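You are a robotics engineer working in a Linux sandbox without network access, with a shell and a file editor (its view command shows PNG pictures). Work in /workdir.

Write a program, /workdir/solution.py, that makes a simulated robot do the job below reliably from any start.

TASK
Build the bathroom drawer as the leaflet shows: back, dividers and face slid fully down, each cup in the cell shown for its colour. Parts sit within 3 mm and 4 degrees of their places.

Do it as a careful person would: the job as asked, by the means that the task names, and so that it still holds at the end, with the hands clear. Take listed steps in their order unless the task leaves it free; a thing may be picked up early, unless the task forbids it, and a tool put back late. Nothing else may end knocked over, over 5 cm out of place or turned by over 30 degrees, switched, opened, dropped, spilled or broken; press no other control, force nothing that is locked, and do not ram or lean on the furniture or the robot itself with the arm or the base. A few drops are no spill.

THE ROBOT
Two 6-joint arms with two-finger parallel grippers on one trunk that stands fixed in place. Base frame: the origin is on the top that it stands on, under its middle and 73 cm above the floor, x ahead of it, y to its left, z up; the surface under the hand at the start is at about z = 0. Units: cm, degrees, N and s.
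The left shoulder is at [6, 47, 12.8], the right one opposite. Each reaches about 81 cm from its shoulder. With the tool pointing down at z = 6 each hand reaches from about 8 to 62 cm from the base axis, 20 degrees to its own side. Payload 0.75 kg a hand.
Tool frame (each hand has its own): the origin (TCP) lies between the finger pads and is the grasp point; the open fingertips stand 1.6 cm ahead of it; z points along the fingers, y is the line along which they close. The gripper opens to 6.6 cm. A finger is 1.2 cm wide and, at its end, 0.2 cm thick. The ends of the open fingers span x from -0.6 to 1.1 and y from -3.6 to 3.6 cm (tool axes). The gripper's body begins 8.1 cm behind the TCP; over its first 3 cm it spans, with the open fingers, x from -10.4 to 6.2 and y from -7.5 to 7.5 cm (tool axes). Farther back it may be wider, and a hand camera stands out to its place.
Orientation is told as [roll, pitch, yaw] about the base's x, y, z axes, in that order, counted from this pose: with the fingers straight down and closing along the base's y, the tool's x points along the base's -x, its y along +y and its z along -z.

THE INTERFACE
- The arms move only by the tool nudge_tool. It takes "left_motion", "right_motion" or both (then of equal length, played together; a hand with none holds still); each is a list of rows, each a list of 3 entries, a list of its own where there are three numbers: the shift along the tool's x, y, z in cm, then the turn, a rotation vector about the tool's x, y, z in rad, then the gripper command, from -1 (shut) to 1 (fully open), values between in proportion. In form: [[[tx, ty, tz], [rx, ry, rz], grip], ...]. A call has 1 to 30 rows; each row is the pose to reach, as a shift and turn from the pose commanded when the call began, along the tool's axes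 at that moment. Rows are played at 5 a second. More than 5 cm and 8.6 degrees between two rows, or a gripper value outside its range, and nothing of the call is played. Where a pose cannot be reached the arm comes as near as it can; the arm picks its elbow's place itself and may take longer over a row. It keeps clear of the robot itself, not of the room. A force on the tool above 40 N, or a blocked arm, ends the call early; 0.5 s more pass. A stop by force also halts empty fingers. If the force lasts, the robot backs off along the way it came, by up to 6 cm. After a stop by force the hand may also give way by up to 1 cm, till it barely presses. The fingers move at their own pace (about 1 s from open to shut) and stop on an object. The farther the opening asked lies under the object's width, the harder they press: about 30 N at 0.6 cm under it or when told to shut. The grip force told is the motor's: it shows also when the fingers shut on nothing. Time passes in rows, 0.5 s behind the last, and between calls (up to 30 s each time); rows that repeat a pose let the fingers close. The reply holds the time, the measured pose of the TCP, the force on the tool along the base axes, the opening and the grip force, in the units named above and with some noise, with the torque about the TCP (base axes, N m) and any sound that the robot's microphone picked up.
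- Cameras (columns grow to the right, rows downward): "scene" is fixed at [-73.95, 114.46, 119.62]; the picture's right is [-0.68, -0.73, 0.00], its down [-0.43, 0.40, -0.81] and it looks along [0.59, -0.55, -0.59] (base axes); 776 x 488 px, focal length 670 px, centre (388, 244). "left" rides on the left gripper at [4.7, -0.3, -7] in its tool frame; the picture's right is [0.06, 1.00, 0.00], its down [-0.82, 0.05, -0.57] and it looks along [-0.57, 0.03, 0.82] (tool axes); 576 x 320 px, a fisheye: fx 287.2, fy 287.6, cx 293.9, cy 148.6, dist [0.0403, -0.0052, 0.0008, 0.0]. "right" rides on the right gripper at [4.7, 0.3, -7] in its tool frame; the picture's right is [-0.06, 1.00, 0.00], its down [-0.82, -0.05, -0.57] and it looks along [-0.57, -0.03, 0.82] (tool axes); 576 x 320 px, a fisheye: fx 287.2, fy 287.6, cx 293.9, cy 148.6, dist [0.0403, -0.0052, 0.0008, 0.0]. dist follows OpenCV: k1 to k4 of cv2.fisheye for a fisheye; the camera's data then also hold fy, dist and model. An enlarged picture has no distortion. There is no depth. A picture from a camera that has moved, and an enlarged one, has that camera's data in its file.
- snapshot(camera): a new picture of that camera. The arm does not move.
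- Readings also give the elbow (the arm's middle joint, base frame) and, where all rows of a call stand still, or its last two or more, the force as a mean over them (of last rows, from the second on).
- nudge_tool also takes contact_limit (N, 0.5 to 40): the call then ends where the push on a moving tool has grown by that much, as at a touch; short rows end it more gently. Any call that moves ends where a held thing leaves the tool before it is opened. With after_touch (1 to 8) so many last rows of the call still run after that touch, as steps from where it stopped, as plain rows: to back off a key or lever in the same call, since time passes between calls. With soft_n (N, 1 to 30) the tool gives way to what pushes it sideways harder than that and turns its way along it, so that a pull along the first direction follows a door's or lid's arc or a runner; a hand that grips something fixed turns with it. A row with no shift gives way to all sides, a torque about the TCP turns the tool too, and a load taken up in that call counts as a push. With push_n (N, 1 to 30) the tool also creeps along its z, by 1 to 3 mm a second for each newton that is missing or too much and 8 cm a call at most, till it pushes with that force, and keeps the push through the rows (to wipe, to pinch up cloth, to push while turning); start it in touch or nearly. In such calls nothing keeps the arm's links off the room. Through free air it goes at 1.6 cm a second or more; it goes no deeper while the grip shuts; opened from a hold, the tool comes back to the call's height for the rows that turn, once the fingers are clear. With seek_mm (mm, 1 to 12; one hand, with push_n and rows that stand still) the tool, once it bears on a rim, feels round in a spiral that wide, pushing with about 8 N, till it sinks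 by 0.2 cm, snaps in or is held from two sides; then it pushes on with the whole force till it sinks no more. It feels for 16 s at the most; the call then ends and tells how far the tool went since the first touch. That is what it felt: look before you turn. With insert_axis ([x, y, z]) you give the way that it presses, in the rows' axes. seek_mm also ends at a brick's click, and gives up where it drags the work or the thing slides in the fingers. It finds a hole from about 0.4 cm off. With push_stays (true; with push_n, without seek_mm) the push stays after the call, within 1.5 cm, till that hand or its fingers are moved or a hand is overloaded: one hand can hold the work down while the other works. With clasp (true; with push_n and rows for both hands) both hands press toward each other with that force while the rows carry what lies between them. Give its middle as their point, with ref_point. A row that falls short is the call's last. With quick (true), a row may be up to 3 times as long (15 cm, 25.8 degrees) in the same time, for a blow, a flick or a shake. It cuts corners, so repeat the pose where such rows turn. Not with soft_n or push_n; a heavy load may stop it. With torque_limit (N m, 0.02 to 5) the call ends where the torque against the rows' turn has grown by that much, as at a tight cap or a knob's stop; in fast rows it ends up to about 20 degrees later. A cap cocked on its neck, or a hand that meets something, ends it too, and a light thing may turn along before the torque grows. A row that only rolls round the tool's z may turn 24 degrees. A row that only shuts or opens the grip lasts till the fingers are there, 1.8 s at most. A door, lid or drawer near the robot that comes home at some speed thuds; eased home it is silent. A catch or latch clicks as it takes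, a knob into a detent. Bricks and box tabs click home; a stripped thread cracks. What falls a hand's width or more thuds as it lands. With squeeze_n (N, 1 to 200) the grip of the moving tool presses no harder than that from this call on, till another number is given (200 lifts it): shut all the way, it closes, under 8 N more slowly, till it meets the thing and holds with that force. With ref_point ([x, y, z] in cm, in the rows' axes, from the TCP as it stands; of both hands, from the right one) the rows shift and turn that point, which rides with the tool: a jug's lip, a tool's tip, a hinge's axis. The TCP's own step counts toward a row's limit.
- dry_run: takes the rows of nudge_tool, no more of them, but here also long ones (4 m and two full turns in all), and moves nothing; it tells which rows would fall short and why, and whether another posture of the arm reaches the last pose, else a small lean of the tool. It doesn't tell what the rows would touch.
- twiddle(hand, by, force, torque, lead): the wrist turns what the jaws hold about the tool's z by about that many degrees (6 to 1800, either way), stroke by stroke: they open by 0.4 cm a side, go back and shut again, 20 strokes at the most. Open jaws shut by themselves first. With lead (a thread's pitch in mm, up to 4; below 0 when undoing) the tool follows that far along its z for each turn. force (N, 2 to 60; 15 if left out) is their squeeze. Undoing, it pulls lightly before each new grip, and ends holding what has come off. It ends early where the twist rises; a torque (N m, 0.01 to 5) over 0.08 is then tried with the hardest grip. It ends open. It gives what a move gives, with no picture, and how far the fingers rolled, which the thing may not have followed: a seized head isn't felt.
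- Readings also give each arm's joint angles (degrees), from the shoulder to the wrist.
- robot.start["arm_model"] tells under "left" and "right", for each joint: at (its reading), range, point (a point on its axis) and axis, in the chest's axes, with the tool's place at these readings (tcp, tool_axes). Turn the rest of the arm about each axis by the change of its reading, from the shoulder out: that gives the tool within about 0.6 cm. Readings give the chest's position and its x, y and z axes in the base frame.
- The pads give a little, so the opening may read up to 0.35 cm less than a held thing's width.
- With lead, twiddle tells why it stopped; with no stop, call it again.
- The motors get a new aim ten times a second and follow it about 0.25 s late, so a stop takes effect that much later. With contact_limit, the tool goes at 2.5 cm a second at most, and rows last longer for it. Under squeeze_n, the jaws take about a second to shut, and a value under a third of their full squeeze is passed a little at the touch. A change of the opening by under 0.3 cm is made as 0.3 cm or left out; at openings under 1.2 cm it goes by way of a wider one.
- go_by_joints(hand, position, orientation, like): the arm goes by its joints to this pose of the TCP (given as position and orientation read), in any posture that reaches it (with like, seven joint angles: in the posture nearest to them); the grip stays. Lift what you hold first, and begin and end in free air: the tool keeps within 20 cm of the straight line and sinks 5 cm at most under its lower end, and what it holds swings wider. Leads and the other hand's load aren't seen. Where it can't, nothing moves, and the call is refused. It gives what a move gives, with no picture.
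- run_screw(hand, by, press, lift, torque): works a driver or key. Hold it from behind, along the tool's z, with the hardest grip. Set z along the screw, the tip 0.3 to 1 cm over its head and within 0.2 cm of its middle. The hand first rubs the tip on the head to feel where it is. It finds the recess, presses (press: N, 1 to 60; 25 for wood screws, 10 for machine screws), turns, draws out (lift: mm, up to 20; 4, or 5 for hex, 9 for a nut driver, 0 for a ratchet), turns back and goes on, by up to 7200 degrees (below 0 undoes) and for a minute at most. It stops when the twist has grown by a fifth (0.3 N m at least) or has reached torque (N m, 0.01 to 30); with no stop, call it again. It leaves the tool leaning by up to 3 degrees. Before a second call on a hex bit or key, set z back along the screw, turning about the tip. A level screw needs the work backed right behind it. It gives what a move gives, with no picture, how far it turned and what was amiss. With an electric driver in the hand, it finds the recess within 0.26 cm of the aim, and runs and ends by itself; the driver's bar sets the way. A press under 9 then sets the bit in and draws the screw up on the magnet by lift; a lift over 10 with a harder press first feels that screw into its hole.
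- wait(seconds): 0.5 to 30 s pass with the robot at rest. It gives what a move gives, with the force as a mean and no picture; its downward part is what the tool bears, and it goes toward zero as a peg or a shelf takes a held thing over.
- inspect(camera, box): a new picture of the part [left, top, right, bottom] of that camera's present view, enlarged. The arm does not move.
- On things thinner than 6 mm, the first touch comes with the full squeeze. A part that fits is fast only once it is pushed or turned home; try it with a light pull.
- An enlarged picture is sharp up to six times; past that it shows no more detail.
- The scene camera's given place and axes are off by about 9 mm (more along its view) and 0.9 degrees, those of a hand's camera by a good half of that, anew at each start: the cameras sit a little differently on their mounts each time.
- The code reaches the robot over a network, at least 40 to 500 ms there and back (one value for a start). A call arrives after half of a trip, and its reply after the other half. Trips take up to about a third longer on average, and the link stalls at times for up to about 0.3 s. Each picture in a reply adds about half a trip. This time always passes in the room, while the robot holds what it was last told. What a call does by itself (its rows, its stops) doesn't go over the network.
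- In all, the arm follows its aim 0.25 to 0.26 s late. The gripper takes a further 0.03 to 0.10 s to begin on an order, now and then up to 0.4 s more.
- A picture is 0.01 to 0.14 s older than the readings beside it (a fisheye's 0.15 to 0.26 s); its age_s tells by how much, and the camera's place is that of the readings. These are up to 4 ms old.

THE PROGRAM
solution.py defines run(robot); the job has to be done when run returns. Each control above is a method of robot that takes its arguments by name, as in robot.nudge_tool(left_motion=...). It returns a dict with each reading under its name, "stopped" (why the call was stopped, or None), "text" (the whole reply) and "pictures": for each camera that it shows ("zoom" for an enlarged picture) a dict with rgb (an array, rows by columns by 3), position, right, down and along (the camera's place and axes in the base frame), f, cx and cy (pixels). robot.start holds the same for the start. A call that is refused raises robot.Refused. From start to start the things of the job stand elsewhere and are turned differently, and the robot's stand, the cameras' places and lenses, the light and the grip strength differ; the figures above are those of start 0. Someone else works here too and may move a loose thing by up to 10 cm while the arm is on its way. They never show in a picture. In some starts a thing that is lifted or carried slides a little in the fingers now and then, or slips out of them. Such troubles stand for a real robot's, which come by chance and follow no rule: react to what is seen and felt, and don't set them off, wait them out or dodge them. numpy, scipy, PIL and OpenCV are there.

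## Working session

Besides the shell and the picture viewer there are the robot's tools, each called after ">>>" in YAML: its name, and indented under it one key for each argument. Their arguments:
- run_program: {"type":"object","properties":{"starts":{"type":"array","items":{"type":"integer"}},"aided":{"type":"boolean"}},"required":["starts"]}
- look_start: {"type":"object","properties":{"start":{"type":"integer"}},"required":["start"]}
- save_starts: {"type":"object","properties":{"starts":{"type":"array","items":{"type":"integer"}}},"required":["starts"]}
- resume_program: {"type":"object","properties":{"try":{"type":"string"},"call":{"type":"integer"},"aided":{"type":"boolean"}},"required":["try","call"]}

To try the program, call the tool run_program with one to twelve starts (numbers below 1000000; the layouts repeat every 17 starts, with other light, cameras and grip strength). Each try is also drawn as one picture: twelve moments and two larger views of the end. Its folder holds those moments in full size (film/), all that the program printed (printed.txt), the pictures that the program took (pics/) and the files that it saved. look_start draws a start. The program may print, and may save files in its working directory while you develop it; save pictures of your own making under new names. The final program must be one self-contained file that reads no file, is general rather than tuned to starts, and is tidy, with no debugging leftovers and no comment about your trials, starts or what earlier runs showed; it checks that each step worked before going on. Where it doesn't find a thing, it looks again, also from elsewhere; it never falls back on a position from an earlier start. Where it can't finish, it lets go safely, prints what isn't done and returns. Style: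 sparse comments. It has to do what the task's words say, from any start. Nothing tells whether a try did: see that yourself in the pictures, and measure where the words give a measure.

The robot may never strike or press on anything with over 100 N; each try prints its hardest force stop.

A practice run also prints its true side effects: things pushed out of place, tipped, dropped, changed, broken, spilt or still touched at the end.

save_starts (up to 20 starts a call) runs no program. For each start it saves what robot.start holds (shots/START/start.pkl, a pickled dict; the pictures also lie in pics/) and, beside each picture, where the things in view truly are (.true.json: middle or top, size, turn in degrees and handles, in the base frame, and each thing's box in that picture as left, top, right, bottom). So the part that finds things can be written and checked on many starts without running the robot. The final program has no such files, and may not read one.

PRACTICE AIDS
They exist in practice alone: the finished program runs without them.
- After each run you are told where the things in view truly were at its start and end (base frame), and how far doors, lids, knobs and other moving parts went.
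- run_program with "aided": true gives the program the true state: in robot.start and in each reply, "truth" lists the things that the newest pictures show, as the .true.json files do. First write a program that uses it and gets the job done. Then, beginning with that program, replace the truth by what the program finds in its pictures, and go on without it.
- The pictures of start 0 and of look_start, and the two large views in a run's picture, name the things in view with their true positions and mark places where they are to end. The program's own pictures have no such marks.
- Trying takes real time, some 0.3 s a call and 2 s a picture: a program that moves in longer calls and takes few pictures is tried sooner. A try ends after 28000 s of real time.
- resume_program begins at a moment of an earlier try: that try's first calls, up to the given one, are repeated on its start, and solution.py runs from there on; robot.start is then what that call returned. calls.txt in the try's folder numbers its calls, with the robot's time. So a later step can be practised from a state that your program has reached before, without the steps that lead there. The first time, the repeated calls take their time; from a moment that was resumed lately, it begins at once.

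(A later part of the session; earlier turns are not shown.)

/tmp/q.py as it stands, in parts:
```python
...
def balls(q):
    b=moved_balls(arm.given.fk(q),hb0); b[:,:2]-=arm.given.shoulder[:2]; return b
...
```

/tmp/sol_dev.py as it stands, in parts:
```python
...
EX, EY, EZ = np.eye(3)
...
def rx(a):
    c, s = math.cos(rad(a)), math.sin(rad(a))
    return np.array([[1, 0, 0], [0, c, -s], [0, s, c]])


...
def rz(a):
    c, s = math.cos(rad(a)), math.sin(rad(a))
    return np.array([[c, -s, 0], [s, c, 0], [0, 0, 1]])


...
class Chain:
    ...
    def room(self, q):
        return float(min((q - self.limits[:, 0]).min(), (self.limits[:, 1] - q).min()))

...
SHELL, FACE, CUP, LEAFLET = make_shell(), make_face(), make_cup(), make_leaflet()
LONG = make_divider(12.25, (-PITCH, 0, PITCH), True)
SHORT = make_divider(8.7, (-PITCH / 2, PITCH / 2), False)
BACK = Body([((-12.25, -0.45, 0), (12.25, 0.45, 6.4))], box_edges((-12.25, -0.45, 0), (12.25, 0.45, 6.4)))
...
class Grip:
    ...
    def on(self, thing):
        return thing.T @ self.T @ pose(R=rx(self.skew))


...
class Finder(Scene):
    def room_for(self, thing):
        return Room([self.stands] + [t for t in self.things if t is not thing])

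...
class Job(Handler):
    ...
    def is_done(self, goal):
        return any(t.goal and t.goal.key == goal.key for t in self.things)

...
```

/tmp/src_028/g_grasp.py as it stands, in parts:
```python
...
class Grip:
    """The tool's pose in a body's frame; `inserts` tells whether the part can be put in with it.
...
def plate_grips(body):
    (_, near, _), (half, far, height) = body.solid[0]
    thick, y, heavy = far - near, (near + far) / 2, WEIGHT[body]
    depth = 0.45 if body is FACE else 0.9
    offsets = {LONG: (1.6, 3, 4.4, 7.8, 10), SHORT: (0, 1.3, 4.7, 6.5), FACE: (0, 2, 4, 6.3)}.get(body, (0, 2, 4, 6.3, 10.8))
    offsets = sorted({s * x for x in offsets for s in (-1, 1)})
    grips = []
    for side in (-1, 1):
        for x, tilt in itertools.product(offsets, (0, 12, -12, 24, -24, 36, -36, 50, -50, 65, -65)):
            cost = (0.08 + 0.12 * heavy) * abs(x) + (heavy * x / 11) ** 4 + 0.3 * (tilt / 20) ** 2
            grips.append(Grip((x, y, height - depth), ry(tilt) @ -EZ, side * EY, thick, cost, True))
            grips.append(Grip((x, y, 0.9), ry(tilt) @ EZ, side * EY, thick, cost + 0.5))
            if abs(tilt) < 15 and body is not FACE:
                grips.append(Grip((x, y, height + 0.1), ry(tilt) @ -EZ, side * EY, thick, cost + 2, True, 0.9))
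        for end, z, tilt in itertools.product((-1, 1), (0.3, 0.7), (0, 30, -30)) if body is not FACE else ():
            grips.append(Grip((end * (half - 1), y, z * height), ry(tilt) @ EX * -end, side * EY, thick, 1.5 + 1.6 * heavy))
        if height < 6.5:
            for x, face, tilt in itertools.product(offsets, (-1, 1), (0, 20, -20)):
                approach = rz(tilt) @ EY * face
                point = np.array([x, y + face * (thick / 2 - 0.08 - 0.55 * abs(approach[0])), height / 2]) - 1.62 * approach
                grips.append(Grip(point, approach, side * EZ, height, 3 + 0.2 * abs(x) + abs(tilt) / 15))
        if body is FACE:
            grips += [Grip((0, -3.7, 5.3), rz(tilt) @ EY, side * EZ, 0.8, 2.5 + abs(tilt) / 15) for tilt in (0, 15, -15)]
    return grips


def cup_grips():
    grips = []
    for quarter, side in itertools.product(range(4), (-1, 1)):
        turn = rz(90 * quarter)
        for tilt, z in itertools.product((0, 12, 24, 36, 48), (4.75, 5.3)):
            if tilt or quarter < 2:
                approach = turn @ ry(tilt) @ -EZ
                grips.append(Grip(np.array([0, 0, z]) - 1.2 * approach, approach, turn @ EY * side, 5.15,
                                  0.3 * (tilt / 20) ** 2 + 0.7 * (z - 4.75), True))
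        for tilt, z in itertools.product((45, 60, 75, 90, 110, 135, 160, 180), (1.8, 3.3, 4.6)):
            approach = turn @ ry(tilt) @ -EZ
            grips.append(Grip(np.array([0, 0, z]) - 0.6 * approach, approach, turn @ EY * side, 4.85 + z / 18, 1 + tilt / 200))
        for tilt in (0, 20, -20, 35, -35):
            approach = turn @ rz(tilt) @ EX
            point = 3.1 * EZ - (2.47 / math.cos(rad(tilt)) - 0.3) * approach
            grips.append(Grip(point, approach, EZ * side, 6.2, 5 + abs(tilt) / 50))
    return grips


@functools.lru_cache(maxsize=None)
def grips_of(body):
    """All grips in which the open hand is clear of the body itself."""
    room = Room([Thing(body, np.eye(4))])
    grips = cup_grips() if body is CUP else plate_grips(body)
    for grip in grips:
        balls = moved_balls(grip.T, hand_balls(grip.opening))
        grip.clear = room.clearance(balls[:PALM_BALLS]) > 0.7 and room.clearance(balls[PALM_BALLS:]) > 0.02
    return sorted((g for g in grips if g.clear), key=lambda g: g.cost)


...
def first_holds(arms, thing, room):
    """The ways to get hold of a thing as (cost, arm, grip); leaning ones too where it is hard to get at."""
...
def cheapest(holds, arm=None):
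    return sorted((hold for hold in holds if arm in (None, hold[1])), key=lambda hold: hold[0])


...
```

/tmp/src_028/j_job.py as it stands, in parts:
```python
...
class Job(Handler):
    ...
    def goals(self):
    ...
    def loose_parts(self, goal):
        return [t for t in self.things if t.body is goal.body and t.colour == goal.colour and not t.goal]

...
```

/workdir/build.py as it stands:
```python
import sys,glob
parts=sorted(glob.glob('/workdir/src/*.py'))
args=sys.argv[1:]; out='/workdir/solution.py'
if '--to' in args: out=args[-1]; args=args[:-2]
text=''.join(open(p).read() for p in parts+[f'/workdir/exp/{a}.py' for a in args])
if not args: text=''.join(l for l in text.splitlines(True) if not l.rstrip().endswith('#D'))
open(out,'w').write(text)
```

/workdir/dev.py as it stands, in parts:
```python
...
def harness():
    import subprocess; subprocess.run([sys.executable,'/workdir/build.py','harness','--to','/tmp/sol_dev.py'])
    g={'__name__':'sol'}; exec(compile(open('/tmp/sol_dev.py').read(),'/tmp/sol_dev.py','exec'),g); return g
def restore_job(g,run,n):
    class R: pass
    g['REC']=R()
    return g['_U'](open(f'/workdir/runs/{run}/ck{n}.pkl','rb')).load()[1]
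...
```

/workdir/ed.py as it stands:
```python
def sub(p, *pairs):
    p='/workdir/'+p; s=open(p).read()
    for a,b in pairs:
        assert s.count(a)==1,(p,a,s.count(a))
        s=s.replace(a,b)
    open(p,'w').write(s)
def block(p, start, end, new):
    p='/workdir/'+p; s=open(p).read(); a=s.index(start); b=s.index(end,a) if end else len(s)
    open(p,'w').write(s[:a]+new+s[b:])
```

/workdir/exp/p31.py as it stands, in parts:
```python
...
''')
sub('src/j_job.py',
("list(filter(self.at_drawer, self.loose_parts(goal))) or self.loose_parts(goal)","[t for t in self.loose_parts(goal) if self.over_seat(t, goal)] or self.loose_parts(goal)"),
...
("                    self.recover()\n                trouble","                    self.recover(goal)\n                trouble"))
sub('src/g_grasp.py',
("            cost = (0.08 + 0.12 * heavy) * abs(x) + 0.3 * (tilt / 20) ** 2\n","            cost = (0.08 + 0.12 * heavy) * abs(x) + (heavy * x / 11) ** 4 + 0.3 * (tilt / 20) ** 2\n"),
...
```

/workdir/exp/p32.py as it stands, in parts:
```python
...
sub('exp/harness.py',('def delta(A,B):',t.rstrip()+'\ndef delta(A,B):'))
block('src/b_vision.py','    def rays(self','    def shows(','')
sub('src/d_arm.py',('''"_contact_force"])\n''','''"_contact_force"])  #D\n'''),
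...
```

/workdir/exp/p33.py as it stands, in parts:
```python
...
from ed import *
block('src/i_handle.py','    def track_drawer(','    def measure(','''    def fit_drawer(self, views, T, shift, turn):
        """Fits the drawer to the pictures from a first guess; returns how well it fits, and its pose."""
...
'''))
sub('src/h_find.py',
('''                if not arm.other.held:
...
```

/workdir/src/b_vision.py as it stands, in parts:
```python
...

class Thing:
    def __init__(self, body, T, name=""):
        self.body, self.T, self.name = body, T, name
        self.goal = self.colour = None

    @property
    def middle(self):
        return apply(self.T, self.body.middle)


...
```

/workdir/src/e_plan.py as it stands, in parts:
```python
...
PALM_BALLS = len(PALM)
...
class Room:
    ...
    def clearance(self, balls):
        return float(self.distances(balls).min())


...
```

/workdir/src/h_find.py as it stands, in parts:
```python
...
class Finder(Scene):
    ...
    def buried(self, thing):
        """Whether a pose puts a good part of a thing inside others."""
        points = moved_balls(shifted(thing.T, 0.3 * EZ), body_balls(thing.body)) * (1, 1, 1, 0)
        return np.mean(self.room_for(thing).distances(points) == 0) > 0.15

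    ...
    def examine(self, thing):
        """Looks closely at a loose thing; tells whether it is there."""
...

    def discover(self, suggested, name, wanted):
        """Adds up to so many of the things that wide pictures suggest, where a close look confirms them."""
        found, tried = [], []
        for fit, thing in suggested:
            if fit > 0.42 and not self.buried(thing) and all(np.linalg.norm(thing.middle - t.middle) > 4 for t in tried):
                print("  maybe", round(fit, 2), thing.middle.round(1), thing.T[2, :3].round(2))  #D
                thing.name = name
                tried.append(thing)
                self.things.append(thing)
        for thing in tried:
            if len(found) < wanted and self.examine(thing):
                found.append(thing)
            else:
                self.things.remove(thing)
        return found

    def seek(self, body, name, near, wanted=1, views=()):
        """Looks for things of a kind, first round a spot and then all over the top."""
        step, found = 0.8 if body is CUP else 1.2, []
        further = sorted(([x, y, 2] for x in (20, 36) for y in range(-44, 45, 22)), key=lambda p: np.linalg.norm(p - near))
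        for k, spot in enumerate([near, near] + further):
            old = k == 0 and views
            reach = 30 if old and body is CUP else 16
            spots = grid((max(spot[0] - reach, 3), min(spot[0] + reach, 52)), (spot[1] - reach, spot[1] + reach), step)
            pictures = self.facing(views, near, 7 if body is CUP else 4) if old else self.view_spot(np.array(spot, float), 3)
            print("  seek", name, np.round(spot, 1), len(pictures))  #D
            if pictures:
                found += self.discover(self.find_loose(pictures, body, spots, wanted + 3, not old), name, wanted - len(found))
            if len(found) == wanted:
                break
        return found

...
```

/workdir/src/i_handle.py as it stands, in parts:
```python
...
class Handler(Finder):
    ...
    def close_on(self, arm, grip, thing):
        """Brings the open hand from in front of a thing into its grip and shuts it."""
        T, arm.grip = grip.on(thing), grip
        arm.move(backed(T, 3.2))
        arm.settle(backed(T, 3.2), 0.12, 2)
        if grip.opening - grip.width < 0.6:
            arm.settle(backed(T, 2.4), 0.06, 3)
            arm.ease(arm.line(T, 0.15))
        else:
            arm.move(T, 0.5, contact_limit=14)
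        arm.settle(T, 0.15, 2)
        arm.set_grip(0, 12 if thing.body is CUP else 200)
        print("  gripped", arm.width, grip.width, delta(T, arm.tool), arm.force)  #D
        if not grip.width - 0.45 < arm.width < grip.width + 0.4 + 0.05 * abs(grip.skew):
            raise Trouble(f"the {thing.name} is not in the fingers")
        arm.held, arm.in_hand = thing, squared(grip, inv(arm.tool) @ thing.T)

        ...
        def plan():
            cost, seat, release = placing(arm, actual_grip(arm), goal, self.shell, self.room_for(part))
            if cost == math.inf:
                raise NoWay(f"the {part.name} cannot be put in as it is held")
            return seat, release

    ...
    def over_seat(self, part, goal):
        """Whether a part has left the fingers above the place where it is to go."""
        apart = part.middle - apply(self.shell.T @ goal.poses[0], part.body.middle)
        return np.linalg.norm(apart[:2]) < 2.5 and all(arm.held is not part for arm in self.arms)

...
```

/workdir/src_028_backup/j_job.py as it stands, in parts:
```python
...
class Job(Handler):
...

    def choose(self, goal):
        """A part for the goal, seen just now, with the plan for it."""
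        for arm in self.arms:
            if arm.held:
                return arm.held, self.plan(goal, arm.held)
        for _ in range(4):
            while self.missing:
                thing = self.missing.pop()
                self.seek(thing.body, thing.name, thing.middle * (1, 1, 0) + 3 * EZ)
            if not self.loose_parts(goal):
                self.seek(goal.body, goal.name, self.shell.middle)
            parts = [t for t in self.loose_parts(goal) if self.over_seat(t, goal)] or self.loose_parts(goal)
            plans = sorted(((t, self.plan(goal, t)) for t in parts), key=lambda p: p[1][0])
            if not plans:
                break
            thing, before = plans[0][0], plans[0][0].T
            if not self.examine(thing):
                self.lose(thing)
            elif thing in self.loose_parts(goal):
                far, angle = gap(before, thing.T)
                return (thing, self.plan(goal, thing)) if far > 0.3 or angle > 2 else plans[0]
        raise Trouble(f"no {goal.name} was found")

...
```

```bash
cd /workdir && cat > /tmp/e.py <<'EOF'
import sys; sys.path.insert(0,'/workdir')
from ed import *
block('src/h_find.py','    def discover(self','    def seek(self','''    def discover(self, suggested, name, wanted):
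        """Adds up to so many of the things that wide pictures suggest, where a close look confirms them."""
        found, queue, known, unseen = [], [], self.things, self.unseen
        for fit, thing in suggested:
            if fit > 0.42 and not self.buried(thing) and all(np.linalg.norm(thing.middle - t.middle) > 4 for t in queue):
                print("  maybe", round(fit, 2), thing.middle.round(1), thing.T[2, :3].round(2))  #D
                thing.name = name
                queue.append(thing)
        try:
            while queue and len(found) < wanted:
                self.things, self.unseen = known + found + queue[:wanted - len(found)], unseen + queue
                thing = queue.pop(0)
                with contextlib.suppress(NoWay):
                    found += [thing] * self.examine(thing)
        finally:
            self.things, self.unseen = known + found, unseen
        return found

''')
sub('src/b_vision.py',('''        self.goal = self.colour = None
''','''        self.goal = self.colour = None
        self.disturbed = False
'''))
sub('src/i_handle.py',('''        T, arm.grip = grip.on(thing), grip
''','''        T, arm.grip, thing.disturbed = grip.on(thing), grip, True
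'''))
sub('src/j_job.py',('''                thing = self.missing.pop()
                self.seek(thing.body, thing.name, thing.middle * (1, 1, 0) + 3 * EZ)
''','''                self.find_again(self.missing.pop())
'''),
('''            parts = [t for t in self.loose_parts(goal) if self.over_seat(t, goal)] or self.loose_parts(goal)
            plans = sorted(((t, self.plan(goal, t)) for t in parts), key=lambda p: p[1][0])
''','''            plans = sorted(((t, self.plan(goal, t)) for t in self.loose_parts(goal)), key=lambda p: p[1][0] - 50 * p[0].disturbed)
'''),
('''        """A part for the goal, seen just now, with the plan for it."""''','''        """A part for the goal, seen just now, with the plan for it; first one that may lie in the way of others."""'''),
('''    def choose(self, goal):''','''    def find_again(self, lost):
        if sum(t.body is lost.body for t in self.things) < sum(goal.body is lost.body for goal in self.goals()):
            for thing in self.seek(lost.body, lost.name, lost.middle * (1, 1, 0) + 3 * EZ):
                thing.disturbed = lost.disturbed

    def choose(self, goal):'''))
EOF
python /tmp/e.py; grep -n "self.things +=\|self.things.append\|self.things =" src/*.py; grep -n "FORCED\|== call" runs/030_start5/log.txt | sed -n 1,40p
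```

```text
src/f_scene.py:113:        self.board, self.things = board, kit
src/f_scene.py:166:            self.things.append(self.shell)
src/h_find.py:233:                    self.things.append(leaflet)
1:== call 49 t=156.6 surveyed
21:== call 64 t=235.9 back
49:== call 135 t=422.2 long divider
75:== call 200 t=618.1 long divider
103:== call 261 t=765.5 short divider
111:  FORCED DROP short divider 0.28 [35.07 19.44 13.8 ]
113:== call 280 t=816.0 again
148:== call 353 t=1015.0 short divider
157:  FORCED DROP short divider 0.16 [35.11 27.28 16.19]
159:== call 373 t=1068.6 again
190:== call 426 t=1267.5 again
204:== call 458 t=1355.0 again
211:== call 474 t=1393.7 again
218:== call 492 t=1445.0 again
225:== call 510 t=1496.0 again
232:== call 528 t=1545.2 again
239:== call 546 t=1590.0 again
246:== call 564 t=1634.5 again
250:== call 569 t=1652.0 again
282:== call 664 t=2036.6 again
287:== call 676 t=2073.8 again
```

```bash
cd /workdir && cat > /tmp/e.py <<'EOF'
import sys; sys.path.insert(0,'/workdir')
from ed import *
sub('src/b_vision.py',('''class Thing:
    def __init__(self, body, T, name=""):
        self.body, self.T, self.name = body, T, name
        self.goal = self.colour = None
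        self.disturbed = False
''','''class Thing:
    goal, colour, disturbed = None, None, False

    def __init__(self, body, T, name=""):
        self.body, self.T, self.name = body, T, name
'''))
EOF
python /tmp/e.py; python build.py harness; echo 'Job.build = lambda self: [self.fit_part(g) for g in self.goals()[:6] if not self.is_done(g)] and ""' >> solution.py; echo "030_start5 373" > resume.txt
cat > drops.sh <<'EOF'
#!/bin/bash
# drops.sh RUN... : the searches after drops
for r in "$@"; do echo "=== $r"; awk '/FORCED DROP|DROPPED|TROUBLE/{p=1} /== call/&&!/again/{p=0} p' runs/$r/log.txt | grep -E "FORCED|seek|own|TROUBLE|^(back|long|short|teal|white|face|Not)" | grep -v "forced drop" | sed 's/  */ /g' | cut -c1-120 | uniq | head -${N:-45}; done
EOF
chmod +x drops.sh
```

```text
(no output)
```

>>> resume_program:
  try: "030_start5"
  call: 373

```text
start 5: the program ran to its end; ended at 1474 s after 145 calls; force stops 0; side effects: none; picture: runs/031_start5/film.png
truly, at the start (base frame, cm): drawer shell middle [36.2, 7.9, 4.7], turned -4.0 degrees; drawer back middle [31.5, -24.8, 4.4], turned 0.0 degrees; long divider middle [31.5, -16.0, 3.5], turned 0.0 degrees; long divider middle [31.5, -20.3, 3.5], turned 0.0 degrees; short divider middle [33.5, 23.0, 3.5], turned 0.0 degrees; short divider middle [33.5, 27.0, 3.5], turned 0.0 degrees; short divider middle [33.5, 31.0, 3.5], turned 0.0 degrees; square cup middle [13.9, 31.4, 3.7], turned -81.0 degrees; square cup middle [14.6, 22.6, 3.9], turned -20.0 degrees; square cup middle [42.9, 38.5, 4.3], turned -90.0 degrees; square cup middle [33.5, 37.7, 4.3], turned -157.0 degrees; bathroom drawer face middle [31.5, -31.3, 6.0], turned 0.0 degrees; leaflet middle [56.8, 42.0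, 13.3], turned -90.0 degrees; drawer kit board middle [31.5, 4.0, 1.4], turned -90.0 degrees
truly, at the end (base frame, cm): drawer shell middle [36.2, 7.8, 4.7], turned -4.0 degrees; drawer back middle [36.9, 17.0, 5.0], turned -4.0 degrees; long divider middle [36.0, 4.7, 4.1], turned -4.0 degrees; long divider middle [36.5, 10.7, 4.1], turned -4.0 degrees; short divider middle [34.3, 21.6, 3.0], turned 4.0 degrees; short divider middle [36.2, 7.7, 4.1], turned 86.0 degrees; short divider middle [30.2, 8.1, 4.1], turned -94.0 degrees; square cup middle [13.9, 31.4, 3.7], turned -81.0 degrees; square cup middle [14.6, 22.7, 3.9], turned -19.0 degrees; square cup middle [42.9, 38.5, 4.3], turned -90.0 degrees; square cup middle [33.5, 37.7, 4.3], turned -157.0 degrees; bathroom drawer face middle [31.5, -31.3, 6.0], turned 0.0 degrees; leaflet middle [56.8, 42.0, 13.3], turned -90.0 degrees; drawer kit board middle [31.5, 4.0, 1.4], turned -90.0 degrees
DROPPED short divider [35.16 27.15 16.24] | TROUBLE no way was found to bring the short divider to its place | TROUBLE no way was found to bring the short divider to its place | TROUBLE no way was found to bring the short divider to its place | TROUBLE no way was found to bring the short divider to its place | <run_path>.NoWay: no way was found to bring the short divider to its place | calls 145 pics 35 t 1473.4 real 532 cpu 119
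```

```bash
cd /workdir && ./drops.sh 031_start5; grep "== call" runs/031_start5/log.txt | head -5; ls runs/031_start5/d | tail -3
```

```text
=== 031_start5
 seek short divider [35.2 27.2 3. ] 3
 own 0.9 False [34.5 29.8 3.1] [ 0. -1. -0.]
 own 0.91 False [34.4 29.8 3.1] [ 0. -1. -0.01]
short divider 10.2 [('left', [-4.7, -1.4, 2.2], 90), ('right', [4.7, 0.0, 3.6], 12)] 
 own 0.88 False [34.4 22.1 3.1] [-0.03 0.94 0.33]
 TROUBLE no way was found to bring the short divider to its place
 own 0.9 False [34.4 22.1 3. ] [-0.03 0.95 0.33]
 TROUBLE no way was found to bring the short divider to its place
 own 0.91 False [34.4 22.1 3. ] [-0.02 0.95 0.33]
 TROUBLE no way was found to bring the short divider to its place
 own 0.92 False [34.4 22.1 3.1] [-0.03 0.95 0.32]
 TROUBLE no way was found to bring the short divider to its place
 own 0.9 False [34.4 22.1 3.1] [-0.03 0.95 0.33]
 TROUBLE no way was found to bring the short divider to its place
 own 0.85 False [34.4 22.1 3. ] [-0.03 0.95 0.32]
 TROUBLE no way was found to bring the short divider to its place
 own 0.92 False [34.4 22. 3. ] [-0.03 0.94 0.33]
 TROUBLE no way was found to bring the short divider to its place
 own 0.9 False [34.5 22.1 3.1] [-0.03 0.95 0.32]
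 TROUBLE no way was found to bring the short divider to its place
 own 0.89 False [34.4 22.1 3.1] [-0.03 0.94 0.33]
 TROUBLE no way was found to bring the short divider to its place
 own 0.89 False [34.4 22.1 3. ] [-0.03 0.94 0.33]
 TROUBLE no way was found to bring the short divider to its place
 own 0.87 False [34.4 22.1 3.1] [-0.02 0.95 0.33]
 TROUBLE no way was found to bring the short divider to its place
 own 0.92 False [34.4 22.1 3.1] [-0.03 0.95 0.33]
 TROUBLE no way was found to bring the short divider to its place
== call 472 t=1358.8 again
== call 476 t=1371.0 again
== call 480 t=1379.0 again
== call 485 t=1392.6 again
== call 489 t=1401.7 again
022.jpg
023.jpg
024.jpg
```

View /workdir/runs/031_start5/d/022.jpg

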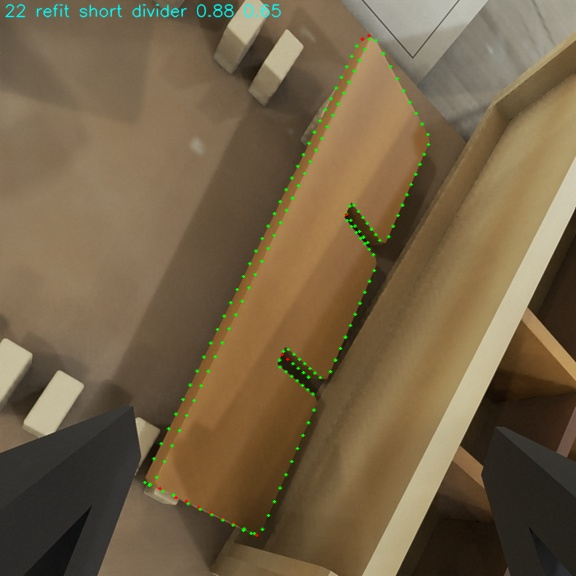

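```bash
cd /workdir && cat > /tmp/e.py <<'EOF'
import sys; sys.path.insert(0,'/workdir')
from ed import *
sub('src/g_grasp.py',
('''        if height < 6.5:
            for x, face, tilt in itertools.product(offsets, (-1, 1), (0, 20, -20)):
                approach = rz(tilt) @ EY * face
                point = np.array([x, y + face * (thick / 2 - 0.08 - 0.55 * abs(approach[0])), height / 2]) - 1.62 * approach
                grips.append(Grip(point, approach, side * EZ, height, 3 + 0.2 * abs(x) + abs(tilt) / 15))
        if body is FACE:
            grips += [Grip((0, -3.7, 5.3), rz(tilt) @ EY, side * EZ, 0.8, 2.5 + abs(tilt) / 15) for tilt in (0, 15, -15)]
    return grips
''','''        if body is FACE:
            grips += [Grip((0, -3.7, 5.3), rz(tilt) @ EY, side * EZ, 0.8, 2.5 + abs(tilt) / 15) for tilt in (0, 15, -15)]
        else:
            grips += [grip for face in (-1, 1) for grip in fallen_grips(body, offsets, face, side)]
    return grips


def fallen_grips(body, offsets, face, side):
    """Fingertip grips on a plate that lies or leans: across its height, or on a tooth between its slots."""
    _, skin, height = body.high
    grips = []
    for x, (tilt, roll) in itertools.product(offsets, ((0, 0), (20, 0), (-20, 0), (0, 13), (0, -13), (0, 26), (0, -26))):
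        R = rz(tilt) @ rx(roll)
        approach, slant = R @ EY * face, abs(R[2, 1])
        tips = (x, face * (skin - 0.08 - 0.55 * abs(approach[0])), height / 2) + slant * (height / 2 - skin) * approach
        width = height * R[2, 2] + 2 * skin * slant
        cost = 3 + 0.2 * abs(x) + abs(tilt) / 15 + (3 + abs(roll) / 13) * bool(roll)
        grips.append(Grip(tips - 1.62 * approach, approach, side * R @ EZ, width, cost))
    z = height - 1.1 if body is LONG else 1.1
    for (a, b), tilt in itertools.product(body.boxes[1:, :, 0], (0, 15, -15, 30, -30, 50, -50)):
        approach = rx(tilt) @ EY * face
        tips = (a + b) / 2, face * (skin - 0.12 - 0.5 * abs(approach[2])), z
        grips.append(Grip(tips - 1.62 * approach, approach, side * EX, b - a, 7 + 0.1 * abs(a + b) + abs(tilt) / 25, play=0.25))
    return grips
'''),
('''        grip.clear = room.clearance(balls[:PALM_BALLS]) > 0.7 and room.clearance(balls[PALM_BALLS:]) > 0.02
''','''        in_slots = body is not CUP and abs(grip.T[0, 1]) > 0.9
        grip.clear = room.clearance(balls[:PALM_BALLS]) > 0.7 and (in_slots or room.clearance(balls[PALM_BALLS:]) > 0.02)
'''))
EOF
python /tmp/e.py; cat > /tmp/t.py <<'EOF'
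import sys; sys.path.insert(0,'/workdir')
from dev import *
g=harness(); globals().update({k:v for k,v in g.items() if k!='__name__'})
for b in (BACK,LONG,SHORT): print(len(plate_grips(b)),len(grips_of(b)),sum(abs(x.T[0,1])>0.9 for x in grips_of(b)))
job=restore_job(g,'031_start5',476)
for a in job.arms: a.permits=lambda *x:True
goal=[x for x in job.goals() if not job.is_done(x)][0]; t=job.loose_parts(goal)[0]; job.park=lambda a:None
t0=time.time(); H=cheapest(first_holds(job.arms,t,job.room_for(t)))
for c,a,gr in H[:40:4]: print(round(c,1),a.side,gr.T[:3,3].round(1),gr.T[:3,1].round(2),gr.T[:3,2].round(2),gr.width,gr.skew)
c,steps,_=job.plan(goal,t); print(len(H),c,[(a.side,gr.T[:3,3].round(1),gr.T[:3,1].round(2)) for a,gr,_ in steps],time.time()-t0)
EOF
python /tmp/t.py
```

```text
726 602 0
916 776 112
654 578 84
8.2 left [0.  1.5 1.9] [1. 0. 0.] [-0.   -0.87 -0.5 ] 5.37 0
9.4 left [-6.   1.5  1.9] [-1.  0.  0.] [-0.   -0.87 -0.5 ] 5.334999999999999 0
10.9 left [6.  1.2 2.3] [-1.  0.  0.] [-0.   -0.64 -0.77] 5.334999999999999 0
12 18.70070413353399 [('left', array([-6. ,  1.5,  1.5]), array([1., 0., 0.])), ('right', array([4.7, 0. , 0.9]), array([0., 1., 0.])), ('left', array([0. , 0. , 3.6]), array([-0., -1.,  0.]))] 8.746723175048828
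```

```bash
cd /workdir && cat > /tmp/e.py <<'EOF'
import sys; sys.path.insert(0,'/workdir')
from ed import *
sub('src/g_grasp.py',
('''        tips = (x, face * (skin - 0.08 - 0.55 * abs(approach[0])), height / 2) + slant * (height / 2 - skin) * approach
        width = height * R[2, 2] + 2 * skin * slant
        cost = 3 + 0.2 * abs(x) + abs(tilt) / 15 + (3 + abs(roll) / 13) * bool(roll)
        grips.append(Grip(tips - 1.62 * approach, approach, side * R @ EZ, width, cost))
''','''        depth = skin - 0.08 - 0.55 * abs(approach[0]) + slant * (height / 2 - 1.3 * skin)
        width = height * R[2, 2] + 2 * skin * slant
        cost = 3 + 0.2 * abs(x) + abs(tilt) / 15 + (3 + abs(roll) / 13) * bool(roll)
        grips.append(Grip((x, 0, height / 2) + (depth - 1.62) * approach, approach, side * R @ EZ, width, cost))
'''))
EOF
python /tmp/e.py; python /tmp/t.py | tail -5; tail -2 runs/031_start5/calls.txt | cut -c1-100; python build.py harness; echo 'Job.build = lambda self: [self.fit_part(g) for g in self.goals()[:6] if not self.is_done(g)] and ""' >> solution.py; echo "031_start5 472" > resume.txt
```

```text
654 578 84
8.2 left [0.  1.5 1.9] [1. 0. 0.] [-0.   -0.87 -0.5 ] 5.37 0
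9.4 left [-6.   1.5  1.9] [-1.  0.  0.] [-0.   -0.87 -0.5 ] 5.334999999999999 0
10.9 left [6.  1.2 2.3] [-1.  0.  0.] [-0.   -0.64 -0.77] 5.334999999999999 0
10 18.70070413353399 [('left', array([-6. ,  1.5,  1.5]), array([1., 0., 0.])), ('right', array([4.7, 0. , 0.9]), array([0., 1., 0.])), ('left', array([0. , 0. , 3.6]), array([-0., -1.,  0.]))] 8.335449934005737
517 1473.4 s wait
518 1473.7 s inspect
```

>>> resume_program:
  try: "031_start5"
  call: 472

```text
start 5: the program ran to its end; ended at 1662 s after 99 calls; force stops 0; side effects: none; picture: runs/032_start5/film.png
truly, at the start (base frame, cm): drawer shell middle [36.2, 7.9, 4.7], turned -4.0 degrees; drawer back middle [31.5, -24.8, 4.4], turned 0.0 degrees; long divider middle [31.5, -16.0, 3.5], turned 0.0 degrees; long divider middle [31.5, -20.3, 3.5], turned 0.0 degrees; short divider middle [33.5, 23.0, 3.5], turned 0.0 degrees; short divider middle [33.5, 27.0, 3.5], turned 0.0 degrees; short divider middle [33.5, 31.0, 3.5], turned 0.0 degrees; square cup middle [13.9, 31.4, 3.7], turned -81.0 degrees; square cup middle [14.6, 22.6, 3.9], turned -20.0 degrees; square cup middle [42.9, 38.5, 4.3], turned -90.0 degrees; square cup middle [33.5, 37.7, 4.3], turned -157.0 degrees; bathroom drawer face middle [31.5, -31.3, 6.0], turned 0.0 degrees; leaflet middle [56.8, 42.0, 13.3], turned -90.0 degrees; drawer kit board middle [31.5, 4.0, 1.4], turned -90.0 degrees
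truly, at the end (base frame, cm): drawer shell middle [36.2, 7.8, 4.7], turned -4.0 degrees; drawer back middle [36.9, 17.0, 5.0], turned -4.0 degrees; long divider middle [36.1, 4.7, 4.1], turned -4.0 degrees; long divider middle [36.5, 10.7, 4.1], turned -4.0 degrees; short divider middle [42.3, 7.3, 4.1], turned 86.0 degrees; short divider middle [36.2, 7.7, 4.1], turned 86.0 degrees; short divider middle [30.2, 8.1, 4.1], turned -94.0 degrees; square cup middle [13.8, 31.4, 3.7], turned -81.0 degrees; square cup middle [14.5, 22.7, 3.9], turned -19.0 degrees; square cup middle [42.9, 38.5, 4.3], turned -90.0 degrees; square cup middle [33.5, 37.7, 4.3], turned -157.0 degrees; bathroom drawer face middle [31.5, -31.3, 6.0], turned 0.0 degrees; leaflet middle [56.8, 42.0, 13.3], turned -90.0 degrees
Not done:  | calls 99 pics 19 t 1662.1 real 335 cpu 35
```

```bash
cd /workdir && sed -i 's/_DROP_P={.*}/_DROP_P={BACK:0.9,LONG:0.3,SHORT:0.3,CUP:0.4,FACE:0.9}/' exp/drop.py && python build.py harness drop
```

```text
(no output)
```

>>> run_program:
  starts: [0,2,4,7,8,10,11,13]

```text
start 0: the program ran to its end; ended at 2451 s after 1005 calls; force stops 0; side effects: none; picture: runs/033_start0/film.png
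truly, at the start (base frame, cm): drawer shell middle [26.2, 1.2, 4.7], turned 80.0 degrees; drawer back middle [31.5, -24.8, 4.4], turned 0.0 degrees; long divider middle [31.5, -16.0, 3.5], turned 0.0 degrees; long divider middle [31.5, -20.3, 3.5], turned 0.0 degrees; short divider middle [33.5, 23.0, 3.5], turned 0.0 degrees; short divider middle [33.5, 27.0, 3.5], turned 0.0 degrees; short divider middle [33.5, 31.0, 3.5], turned 0.0 degrees; square cup middle [24.0, 44.5, 4.0], turned 149.0 degrees; square cup middle [11.2, 20.2, 2.5], turned -177.0 degrees; square cup middle [36.0, 40.3, 4.3], turned -154.0 degrees; square cup middle [17.7, 27.6, 4.3], turned -13.0 degrees; bathroom drawer face middle [27.2, -40.0, 2.3], turned -26.0 degrees; drawer kit board middle [31.5, 4.0, 1.4], turned -90.0 degrees; leaflet middle [56.8, 42.0, 13.3], turned -90.0 degrees
truly, at the end (base frame, cm): drawer shell middle [26.2, 1.2, 4.7], turned 80.0 degrees; drawer back middle [17.2, 2.8, 5.0], turned 80.0 degrees; long divider middle [29.2, 0.6, 4.1], turned 80.0 degrees; long divider middle [23.3, 1.7, 4.1], turned -100.0 degrees; short divider middle [26.3, 1.2, 4.1], turned 170.0 degrees; short divider middle [25.2, -4.8, 4.1], turned -10.0 degrees; short divider middle [27.3, 7.1, 4.1], turned 170.0 degrees; square cup middle [32.7, 3.0, 4.9], turned -10.0 degrees; square cup middle [27.8, 10.1, 4.9], turned 80.0 degrees; square cup middle [19.8, -0.9, 4.9], turned 81.0 degrees; square cup middle [24.8, -7.8, 4.9], turned -10.0 degrees; bathroom drawer face middle [38.1, -0.8, 6.0], turned 80.0 degrees; leaflet middle [56.8, 42.0, 13.3], turned -90.0 degrees
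TROUBLE forced drop | DROPPED back [24.81 -4.68 16.02] | TROUBLE forced drop | DROPPED long divider [29.76 -1.29 13.35] | TROUBLE forced drop | The drawer is built. | calls 1005 pics 210 t 2450.6 real 4323 cpu 863

start 2: the program ran to its end; ended at 2522 s after 1149 calls; force stops 0; side effects: none; picture: runs/033_start2/film.png
truly, at the start (base frame, cm): drawer shell middle [30.6, 3.6, 4.7], turned -18.0 degrees; drawer back middle [31.5, -24.8, 4.4], turned 0.0 degrees; long divider middle [31.5, -16.0, 3.5], turned 0.0 degrees; long divider middle [31.5, -20.3, 3.5], turned 0.0 degrees; short divider middle [33.5, 23.0, 3.5], turned 0.0 degrees; short divider middle [33.5, 27.0, 3.5], turned 0.0 degrees; short divider middle [33.5, 31.0, 3.5], turned 0.0 degrees; square cup middle [18.4, 32.2, 4.3], turned 79.0 degrees; square cup middle [36.0, 35.7, 4.3], turned 14.0 degrees; square cup middle [19.3, 24.1, 4.3], turned 51.0 degrees; square cup middle [22.6, 40.8, 4.3], turned -94.0 degrees; bathroom drawer face middle [31.5, -31.3, 6.0], turned 0.0 degrees; drawer kit board middle [31.5, 4.0, 1.4], turned -90.0 degrees; leaflet middle [56.8, 42.0, 13.3], turned -90.0 degrees
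truly, at the end (base frame, cm): drawer shell middle [30.6, 3.6, 4.7], turned -18.0 degrees; drawer back middle [33.5, 12.4, 5.0], turned 162.0 degrees; long divider middle [31.6, 6.4, 4.1], turned -18.0 degrees; long divider middle [29.7, 0.7, 4.1], turned -18.0 degrees; short divider middle [30.6, 3.6, 4.1], turned 72.0 degrees; short divider middle [24.9, 5.4, 4.1], turned 72.0 degrees; short divider middle [36.4, 1.6, 4.1], turned -108.0 degrees; square cup middle [22.1, 6.4, 4.9], turned -17.0 degrees; square cup middle [29.8, 10.2, 4.9], turned 72.0 degrees; square cup middle [39.1, 0.7, 4.9], turned 161.0 degrees; square cup middle [31.6, -3.0, 4.9], turned -18.0 degrees; bathroom drawer face middle [26.8, -7.9, 6.0], turned -18.0 degrees; leaflet middle [57.0, 42.2, 13.3], turned -89.0 degrees
TROUBLE forced drop | DROPPED back [45.8  13.67 24.77] | TROUBLE forced drop | DROPPED short divider [33.85 16.47 16.09] | TROUBLE forced drop | The drawer is built. | calls 1149 pics 207 t 2521.6 real 4226 cpu 749

start 4: the program ran to its end; ended at 2657 s after 997 calls; force stops 0; side effects: none; picture: runs/033_start4/film.png
truly, at the start (base frame, cm): drawer shell middle [29.7, -4.6, 4.7], turned 21.0 degrees; drawer back middle [31.5, -34.8, 4.4], turned 0.0 degrees; long divider middle [31.5, -26.0, 3.5], turned 0.0 degrees; long divider middle [31.5, -30.3, 3.5], turned 0.0 degrees; short divider middle [33.5, 13.0, 3.5], turned 0.0 degrees; short divider middle [33.5, 17.0, 3.5], turned 0.0 degrees; short divider middle [33.5, 21.0, 3.5], turned 0.0 degrees; square cup middle [20.4, 17.2, 4.3], turned 8.0 degrees; square cup middle [35.3, 28.5, 4.3], turned -90.0 degrees; square cup middle [42.9, 28.5, 4.3], turned -90.0 degrees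; square cup middle [19.5, 38.4, 2.5], turned -73.0 degrees; bathroom drawer face middle [31.5, -41.3, 6.0], turned 0.0 degrees; leaflet middle [56.8, 32.0, 13.3], turned -90.0 degrees; drawer kit board middle [31.5, -6.0, 1.4], turned -90.0 degrees
truly, at the end (base frame, cm): drawer shell middle [29.7, -4.6, 4.7], turned 20.0 degrees; drawer back middle [26.6, 4.0, 5.0], turned 20.0 degrees; long divider middle [28.7, -1.9, 4.1], turned 20.0 degrees; long divider middle [30.8, -7.5, 4.1], turned 20.0 degrees; short divider middle [29.8, -4.7, 4.1], turned -70.0 degrees; short divider middle [24.1, -6.8, 4.1], turned 110.0 degrees; short divider middle [35.5, -2.6, 4.1], turned 110.0 degrees; square cup middle [21.2, -8.0, 4.9], turned 110.0 degrees; square cup middle [24.8, 0.0, 4.9], turned 21.0 degrees; square cup middle [38.2, -1.6, 4.9], turned -160.0 degrees; square cup middle [34.8, -9.3, 4.9], turned 20.0 degrees; bathroom drawer face middle [34.0, -16.0, 6.0], turned 20.0 degrees; leaflet middle [56.8, 32.0, 13.3], turned -90.0 degrees; drawer kit board middle [31.5, -6.0, 1.4], turned -90.0 degrees
TROUBLE forced drop | DROPPED back [32.9  -5.91 16.26] | TROUBLE forced drop | DROPPED short divider [33.16  9.95 13.95] | TROUBLE forced drop | The drawer is built. | calls 997 pics 212 t 2656.6 real 4508 cpu 852

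start 7: the program ran to its end; ended at 2433 s after 1041 calls; force stops 0; side effects: none; picture: runs/033_start7/film.png
truly, at the start (base frame, cm): drawer shell middle [24.3, 3.8, 4.7], turned 22.0 degrees; drawer back middle [31.5, -24.8, 4.4], turned 0.0 degrees; long divider middle [31.5, -16.0, 3.5], turned 0.0 degrees; long divider middle [31.5, -20.3, 3.5], turned 0.0 degrees; short divider middle [33.5, 23.0, 3.5], turned 0.0 degrees; short divider middle [33.5, 27.0, 3.5], turned 0.0 degrees; short divider middle [33.5, 31.0, 3.5], turned 0.0 degrees; square cup middle [18.4, 30.0, 4.3], turned 30.0 degrees; square cup middle [19.8, 38.5, 4.3], turned -38.0 degrees; square cup middle [42.9, 38.5, 4.3], turned -90.0 degrees; square cup middle [35.7, 40.1, 4.3], turned 73.0 degrees; bathroom drawer face middle [31.5, -31.3, 6.0], turned 0.0 degrees; drawer kit board middle [31.5, 4.0, 1.4], turned -90.0 degrees; leaflet middle [56.8, 42.0, 13.3], turned -90.0 degrees
truly, at the end (base frame, cm): drawer shell middle [24.4, 3.7, 4.7], turned 21.0 degrees; drawer back middle [21.1, 12.3, 5.0], turned -159.0 degrees; long divider middle [23.3, 6.5, 4.1], turned 21.0 degrees; long divider middle [25.5, 0.8, 4.1], turned 21.0 degrees; short divider middle [18.8, 1.5, 4.1], turned 112.0 degrees; short divider middle [24.4, 3.7, 4.1], turned 111.0 degrees; short divider middle [30.0, 5.9, 4.1], turned 112.0 degrees; square cup middle [15.9, 0.2, 4.9], turned 22.0 degrees; square cup middle [32.9, 6.9, 4.9], turned -158.0 degrees; square cup middle [19.4, 8.1, 4.9], turned -69.0 degrees; square cup middle [29.3, -0.9, 4.9], turned -159.0 degrees; bathroom drawer face middle [28.9, -7.5, 6.0], turned 21.0 degrees; leaflet middle [56.8, 42.0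, 13.3], turned -90.0 degrees
TROUBLE forced drop | DROPPED back [32.32 -4.22 19.7 ] | TROUBLE the drawer has been moved | TROUBLE forced drop | DROPPED short divider [31.89 16.4  15.17] | The drawer is built. | calls 1041 pics 218 t 2433.1 real 4247 cpu 801

start 8: the program ran to its end; ended at 3455 s after 1268 calls; force stops 0; side effects: none; picture: runs/033_start8/film.png
truly, at the start (base frame, cm): drawer shell middle [31.7, -9.9, 4.7], turned 8.0 degrees; drawer back middle [31.5, -34.8, 4.4], turned 0.0 degrees; long divider middle [31.5, -26.0, 3.5], turned 0.0 degrees; long divider middle [31.5, -30.3, 3.5], turned 0.0 degrees; short divider middle [33.5, 13.0, 3.5], turned 0.0 degrees; short divider middle [33.5, 17.0, 3.5], turned 0.0 degrees; short divider middle [33.5, 21.0, 3.5], turned 0.0 degrees; square cup middle [19.9, 30.2, 4.3], turned -90.0 degrees; square cup middle [29.6, 29.4, 4.3], turned -66.0 degrees; square cup middle [17.1, 11.6, 4.3], turned 147.0 degrees; square cup middle [19.8, 21.6, 4.3], turned 124.0 degrees; bathroom drawer face middle [31.5, -41.3, 6.0], turned 0.0 degrees; drawer kit board middle [31.5, -6.0, 1.4], turned -90.0 degrees; leaflet middle [56.8, 32.0, 13.3], turned -90.0 degrees
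truly, at the end (base frame, cm): drawer shell middle [31.7, -9.9, 4.7], turned 8.0 degrees; drawer back middle [30.3, -0.8, 5.0], turned 8.0 degrees; long divider middle [31.3, -6.9, 4.1], turned 8.0 degrees; long divider middle [32.2, -12.9, 4.1], turned 8.0 degrees; short divider middle [31.8, -9.9, 4.1], turned 98.0 degrees; short divider middle [25.8, -10.8, 4.1], turned -82.0 degrees; short divider middle [37.7, -9.0, 4.1], turned 99.0 degrees; square cup middle [35.8, -15.4, 4.9], turned 8.0 degrees; square cup middle [28.0, -4.4, 4.9], turned 7.0 degrees; square cup middle [40.7, -8.7, 4.9], turned 97.0 degrees; square cup middle [22.7, -11.2, 4.9], turned 9.0 degrees; bathroom drawer face middle [33.5, -21.8, 6.0], turned 8.0 degrees; leaflet middle [56.8, 32.0, 13.3], turned -90.0 degrees; drawer kit board middle [31.5, -6.0, 1.4], turned -90.0 degrees
TROUBLE forced drop | DROPPED back [ 34.29 -29.28  15.89] | TROUBLE forced drop | DROPPED short divider [32.89 -5.81 13.77] | TROUBLE forced drop | The drawer is built. | calls 1268 pics 263 t 3454.8 real 5683 cpu 1112

start 10: the program ran to its end; ended at 11786 s after 2815 calls; force stops 0; side effects: none; picture: runs/033_start10/film.png
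truly, at the start (base frame, cm): drawer shell middle [38.2, 2.2, 4.7], turned -81.0 degrees; drawer back middle [31.5, -24.8, 4.4], turned 0.0 degrees; long divider middle [31.5, -16.0, 3.5], turned 0.0 degrees; long divider middle [31.5, -20.3, 3.5], turned 0.0 degrees; short divider middle [33.5, 23.0, 3.5], turned 0.0 degrees; short divider middle [33.5, 27.0, 3.5], turned 0.0 degrees; short divider middle [33.5, 31.0, 3.5], turned 0.0 degrees; square cup middle [14.1, 12.3, 3.8], turned -13.0 degrees; square cup middle [34.0, 37.9, 4.3], turned -62.0 degrees; square cup middle [42.8, 48.5, 2.5], turned 174.0 degrees; square cup middle [23.6, 40.6, 4.3], turned -49.0 degrees; bathroom drawer face middle [31.5, -31.3, 6.0], turned 0.0 degrees; drawer kit board middle [31.5, 4.0, 1.4], turned -90.0 degrees; leaflet middle [56.8, 42.0, 13.3], turned -90.0 degrees
truly, at the end (base frame, cm): drawer shell middle [38.2, 2.2, 4.7], turned -81.0 degrees; drawer back middle [58.5, -2.7, 0.6], turned 176.0 degrees; long divider middle [31.5, -16.0, 3.5], turned 0.0 degrees; long divider middle [31.5, -20.3, 3.5], turned 0.0 degrees; short divider middle [33.5, 23.0, 3.5], turned 0.0 degrees; short divider middle [33.5, 27.0, 3.5], turned 0.0 degrees; short divider middle [33.5, 31.0, 3.5], turned 0.0 degrees; square cup middle [14.1, 12.3, 3.8], turned -13.0 degrees; square cup middle [34.0, 37.9, 4.3], turned -62.0 degrees; square cup middle [42.8, 48.5, 2.5], turned 174.0 degrees; square cup middle [23.6, 40.6, 4.3], turned -49.0 degrees; bathroom drawer face middle [31.5, -31.3, 6.0], turned 0.0 degrees; leaflet middle [56.8, 42.0, 13.3], turned -90.0 degrees
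TROUBLE forced drop | DROPPED back [38.79 -6.54 25.77] | TROUBLE no back was found | TROUBLE no back was found | TROUBLE no back was found | Not done: back, long divider, long divider, short divider, short divider, short divider, teal cup, teal cup, white cup, white cup, face (the back is not in the fingers) | calls 2815 pics 734 t 11786.1 real 18078 cpu 6523

start 11: the program ran to its end; ended at 15195 s after 3612 calls; force stops 0; side effects: dr back on the floor; picture: runs/033_start11/film.png
truly, at the start (base frame, cm): drawer shell middle [33.6, 4.0, 4.7], turned -90.0 degrees; drawer back middle [31.5, -24.8, 4.4], turned 0.0 degrees; long divider middle [31.5, -16.0, 3.5], turned 0.0 degrees; long divider middle [31.5, -20.3, 3.5], turned 0.0 degrees; short divider middle [33.5, 23.0, 3.5], turned 0.0 degrees; short divider middle [33.5, 27.0, 3.5], turned 0.0 degrees; short divider middle [33.5, 31.0, 3.5], turned 0.0 degrees; square cup middle [14.3, 10.7, 3.8], turned -77.0 degrees; square cup middle [35.3, 38.5, 4.3], turned -90.0 degrees; square cup middle [42.9, 38.5, 4.3], turned -90.0 degrees; square cup middle [26.3, 48.4, 2.5], turned -75.0 degrees; bathroom drawer face middle [31.5, -31.3, 6.0], turned 0.0 degrees; drawer kit board middle [31.5, 4.0, 1.4], turned -90.0 degrees; leaflet middle [56.8, 42.0, 13.3], turned -90.0 degrees
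truly, at the end (base frame, cm): drawer shell middle [33.6, 4.0, 4.7], turned -90.0 degrees; drawer back middle [95.1, -12.2, -72.5], turned -122.0 degrees; long divider middle [31.4, -16.0, 3.5], turned 0.0 degrees; long divider middle [31.5, -20.3, 3.5], turned 0.0 degrees; short divider middle [33.5, 23.0, 3.5], turned 0.0 degrees; short divider middle [33.5, 27.0, 3.5], turned 0.0 degrees; short divider middle [33.5, 31.0, 3.5], turned 0.0 degrees; square cup middle [14.3, 10.7, 3.8], turned -77.0 degrees; square cup middle [35.3, 38.5, 4.3], turned -90.0 degrees; square cup middle [42.9, 38.5, 4.3], turned -90.0 degrees; square cup middle [26.3, 48.4, 2.5], turned -75.0 degrees; bathroom drawer face middle [31.5, -31.3, 6.0], turned 0.0 degrees; leaflet middle [56.8, 42.0, 13.3], turned -90.0 degrees
TROUBLE forced drop | DROPPED back [ 39.59 -12.22  18.68] | TROUBLE no back was found | TROUBLE no back was found | TROUBLE no back was found | Not done: back, long divider, long divider, short divider, short divider, short divider, teal cup, teal cup, white cup, white cup, face (the back is not where it was) | calls 3612 pics 1035 t 15195.3 real 23289 cpu 8607

start 13: the program ran to its end; ended at 10867 s after 2808 calls; force stops 0; side effects: none; picture: runs/033_start13/film.png
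truly, at the start (base frame, cm): drawer shell middle [31.0, 1.7, 4.7], turned -18.0 degrees; drawer back middle [30.4, -24.7, 4.4], turned -1.0 degrees; long divider middle [30.5, -15.9, 3.5], turned -1.0 degrees; long divider middle [30.5, -20.2, 3.5], turned -1.0 degrees; short divider middle [33.2, 23.1, 3.5], turned -1.0 degrees; short divider middle [33.2, 27.1, 3.5], turned -1.0 degrees; short divider middle [33.3, 31.1, 3.5], turned -1.0 degrees; square cup middle [22.9, 41.2, 4.3], turned 56.0 degrees; square cup middle [34.6, 42.6, 4.3], turned -79.0 degrees; square cup middle [42.8, 38.4, 4.3], turned -91.0 degrees; square cup middle [16.3, 22.5, 4.3], turned 165.0 degrees; bathroom drawer face middle [25.8, -40.9, 2.3], turned -40.0 degrees; drawer kit board middle [30.9, 4.1, 1.4], turned -91.0 degrees; leaflet middle [56.8, 42.0, 13.3], turned -90.0 degrees
truly, at the end (base frame, cm): drawer shell middle [31.1, 1.6, 4.7], turned -18.0 degrees; drawer back middle [34.0, 10.4, 5.0], turned -18.0 degrees; long divider middle [32.1, 4.4, 4.1], turned 162.0 degrees; long divider middle [30.2, -1.3, 4.1], turned -18.0 degrees; short divider middle [31.1, 1.6, 4.1], turned 72.0 degrees; short divider middle [25.4, 3.4, 4.1], turned 72.0 degrees; short divider middle [36.9, -0.3, 4.1], turned -108.0 degrees; square cup middle [32.0, -5.1, 4.9], turned 163.0 degrees; square cup middle [30.0, 8.1, 4.9], turned -18.0 degrees; square cup middle [58.7, 8.0, 2.5], turned -106.0 degrees; square cup middle [22.4, 4.5, 4.9], turned 72.0 degrees; bathroom drawer face middle [25.8, -40.9, 2.3], turned -40.0 degrees; leaflet middle [56.8, 42.0, 13.3], turned -90.0 degrees
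TROUBLE forced drop | DROPPED back [37.16 10.96 16.98] | TROUBLE forced drop | DROPPED cup [33.91  1.71 14.1 ] | TROUBLE forced drop | Not done: white cup, face (no white cup was found) | calls 2808 pics 727 t 10867.1 real 20900 cpu 9306
```

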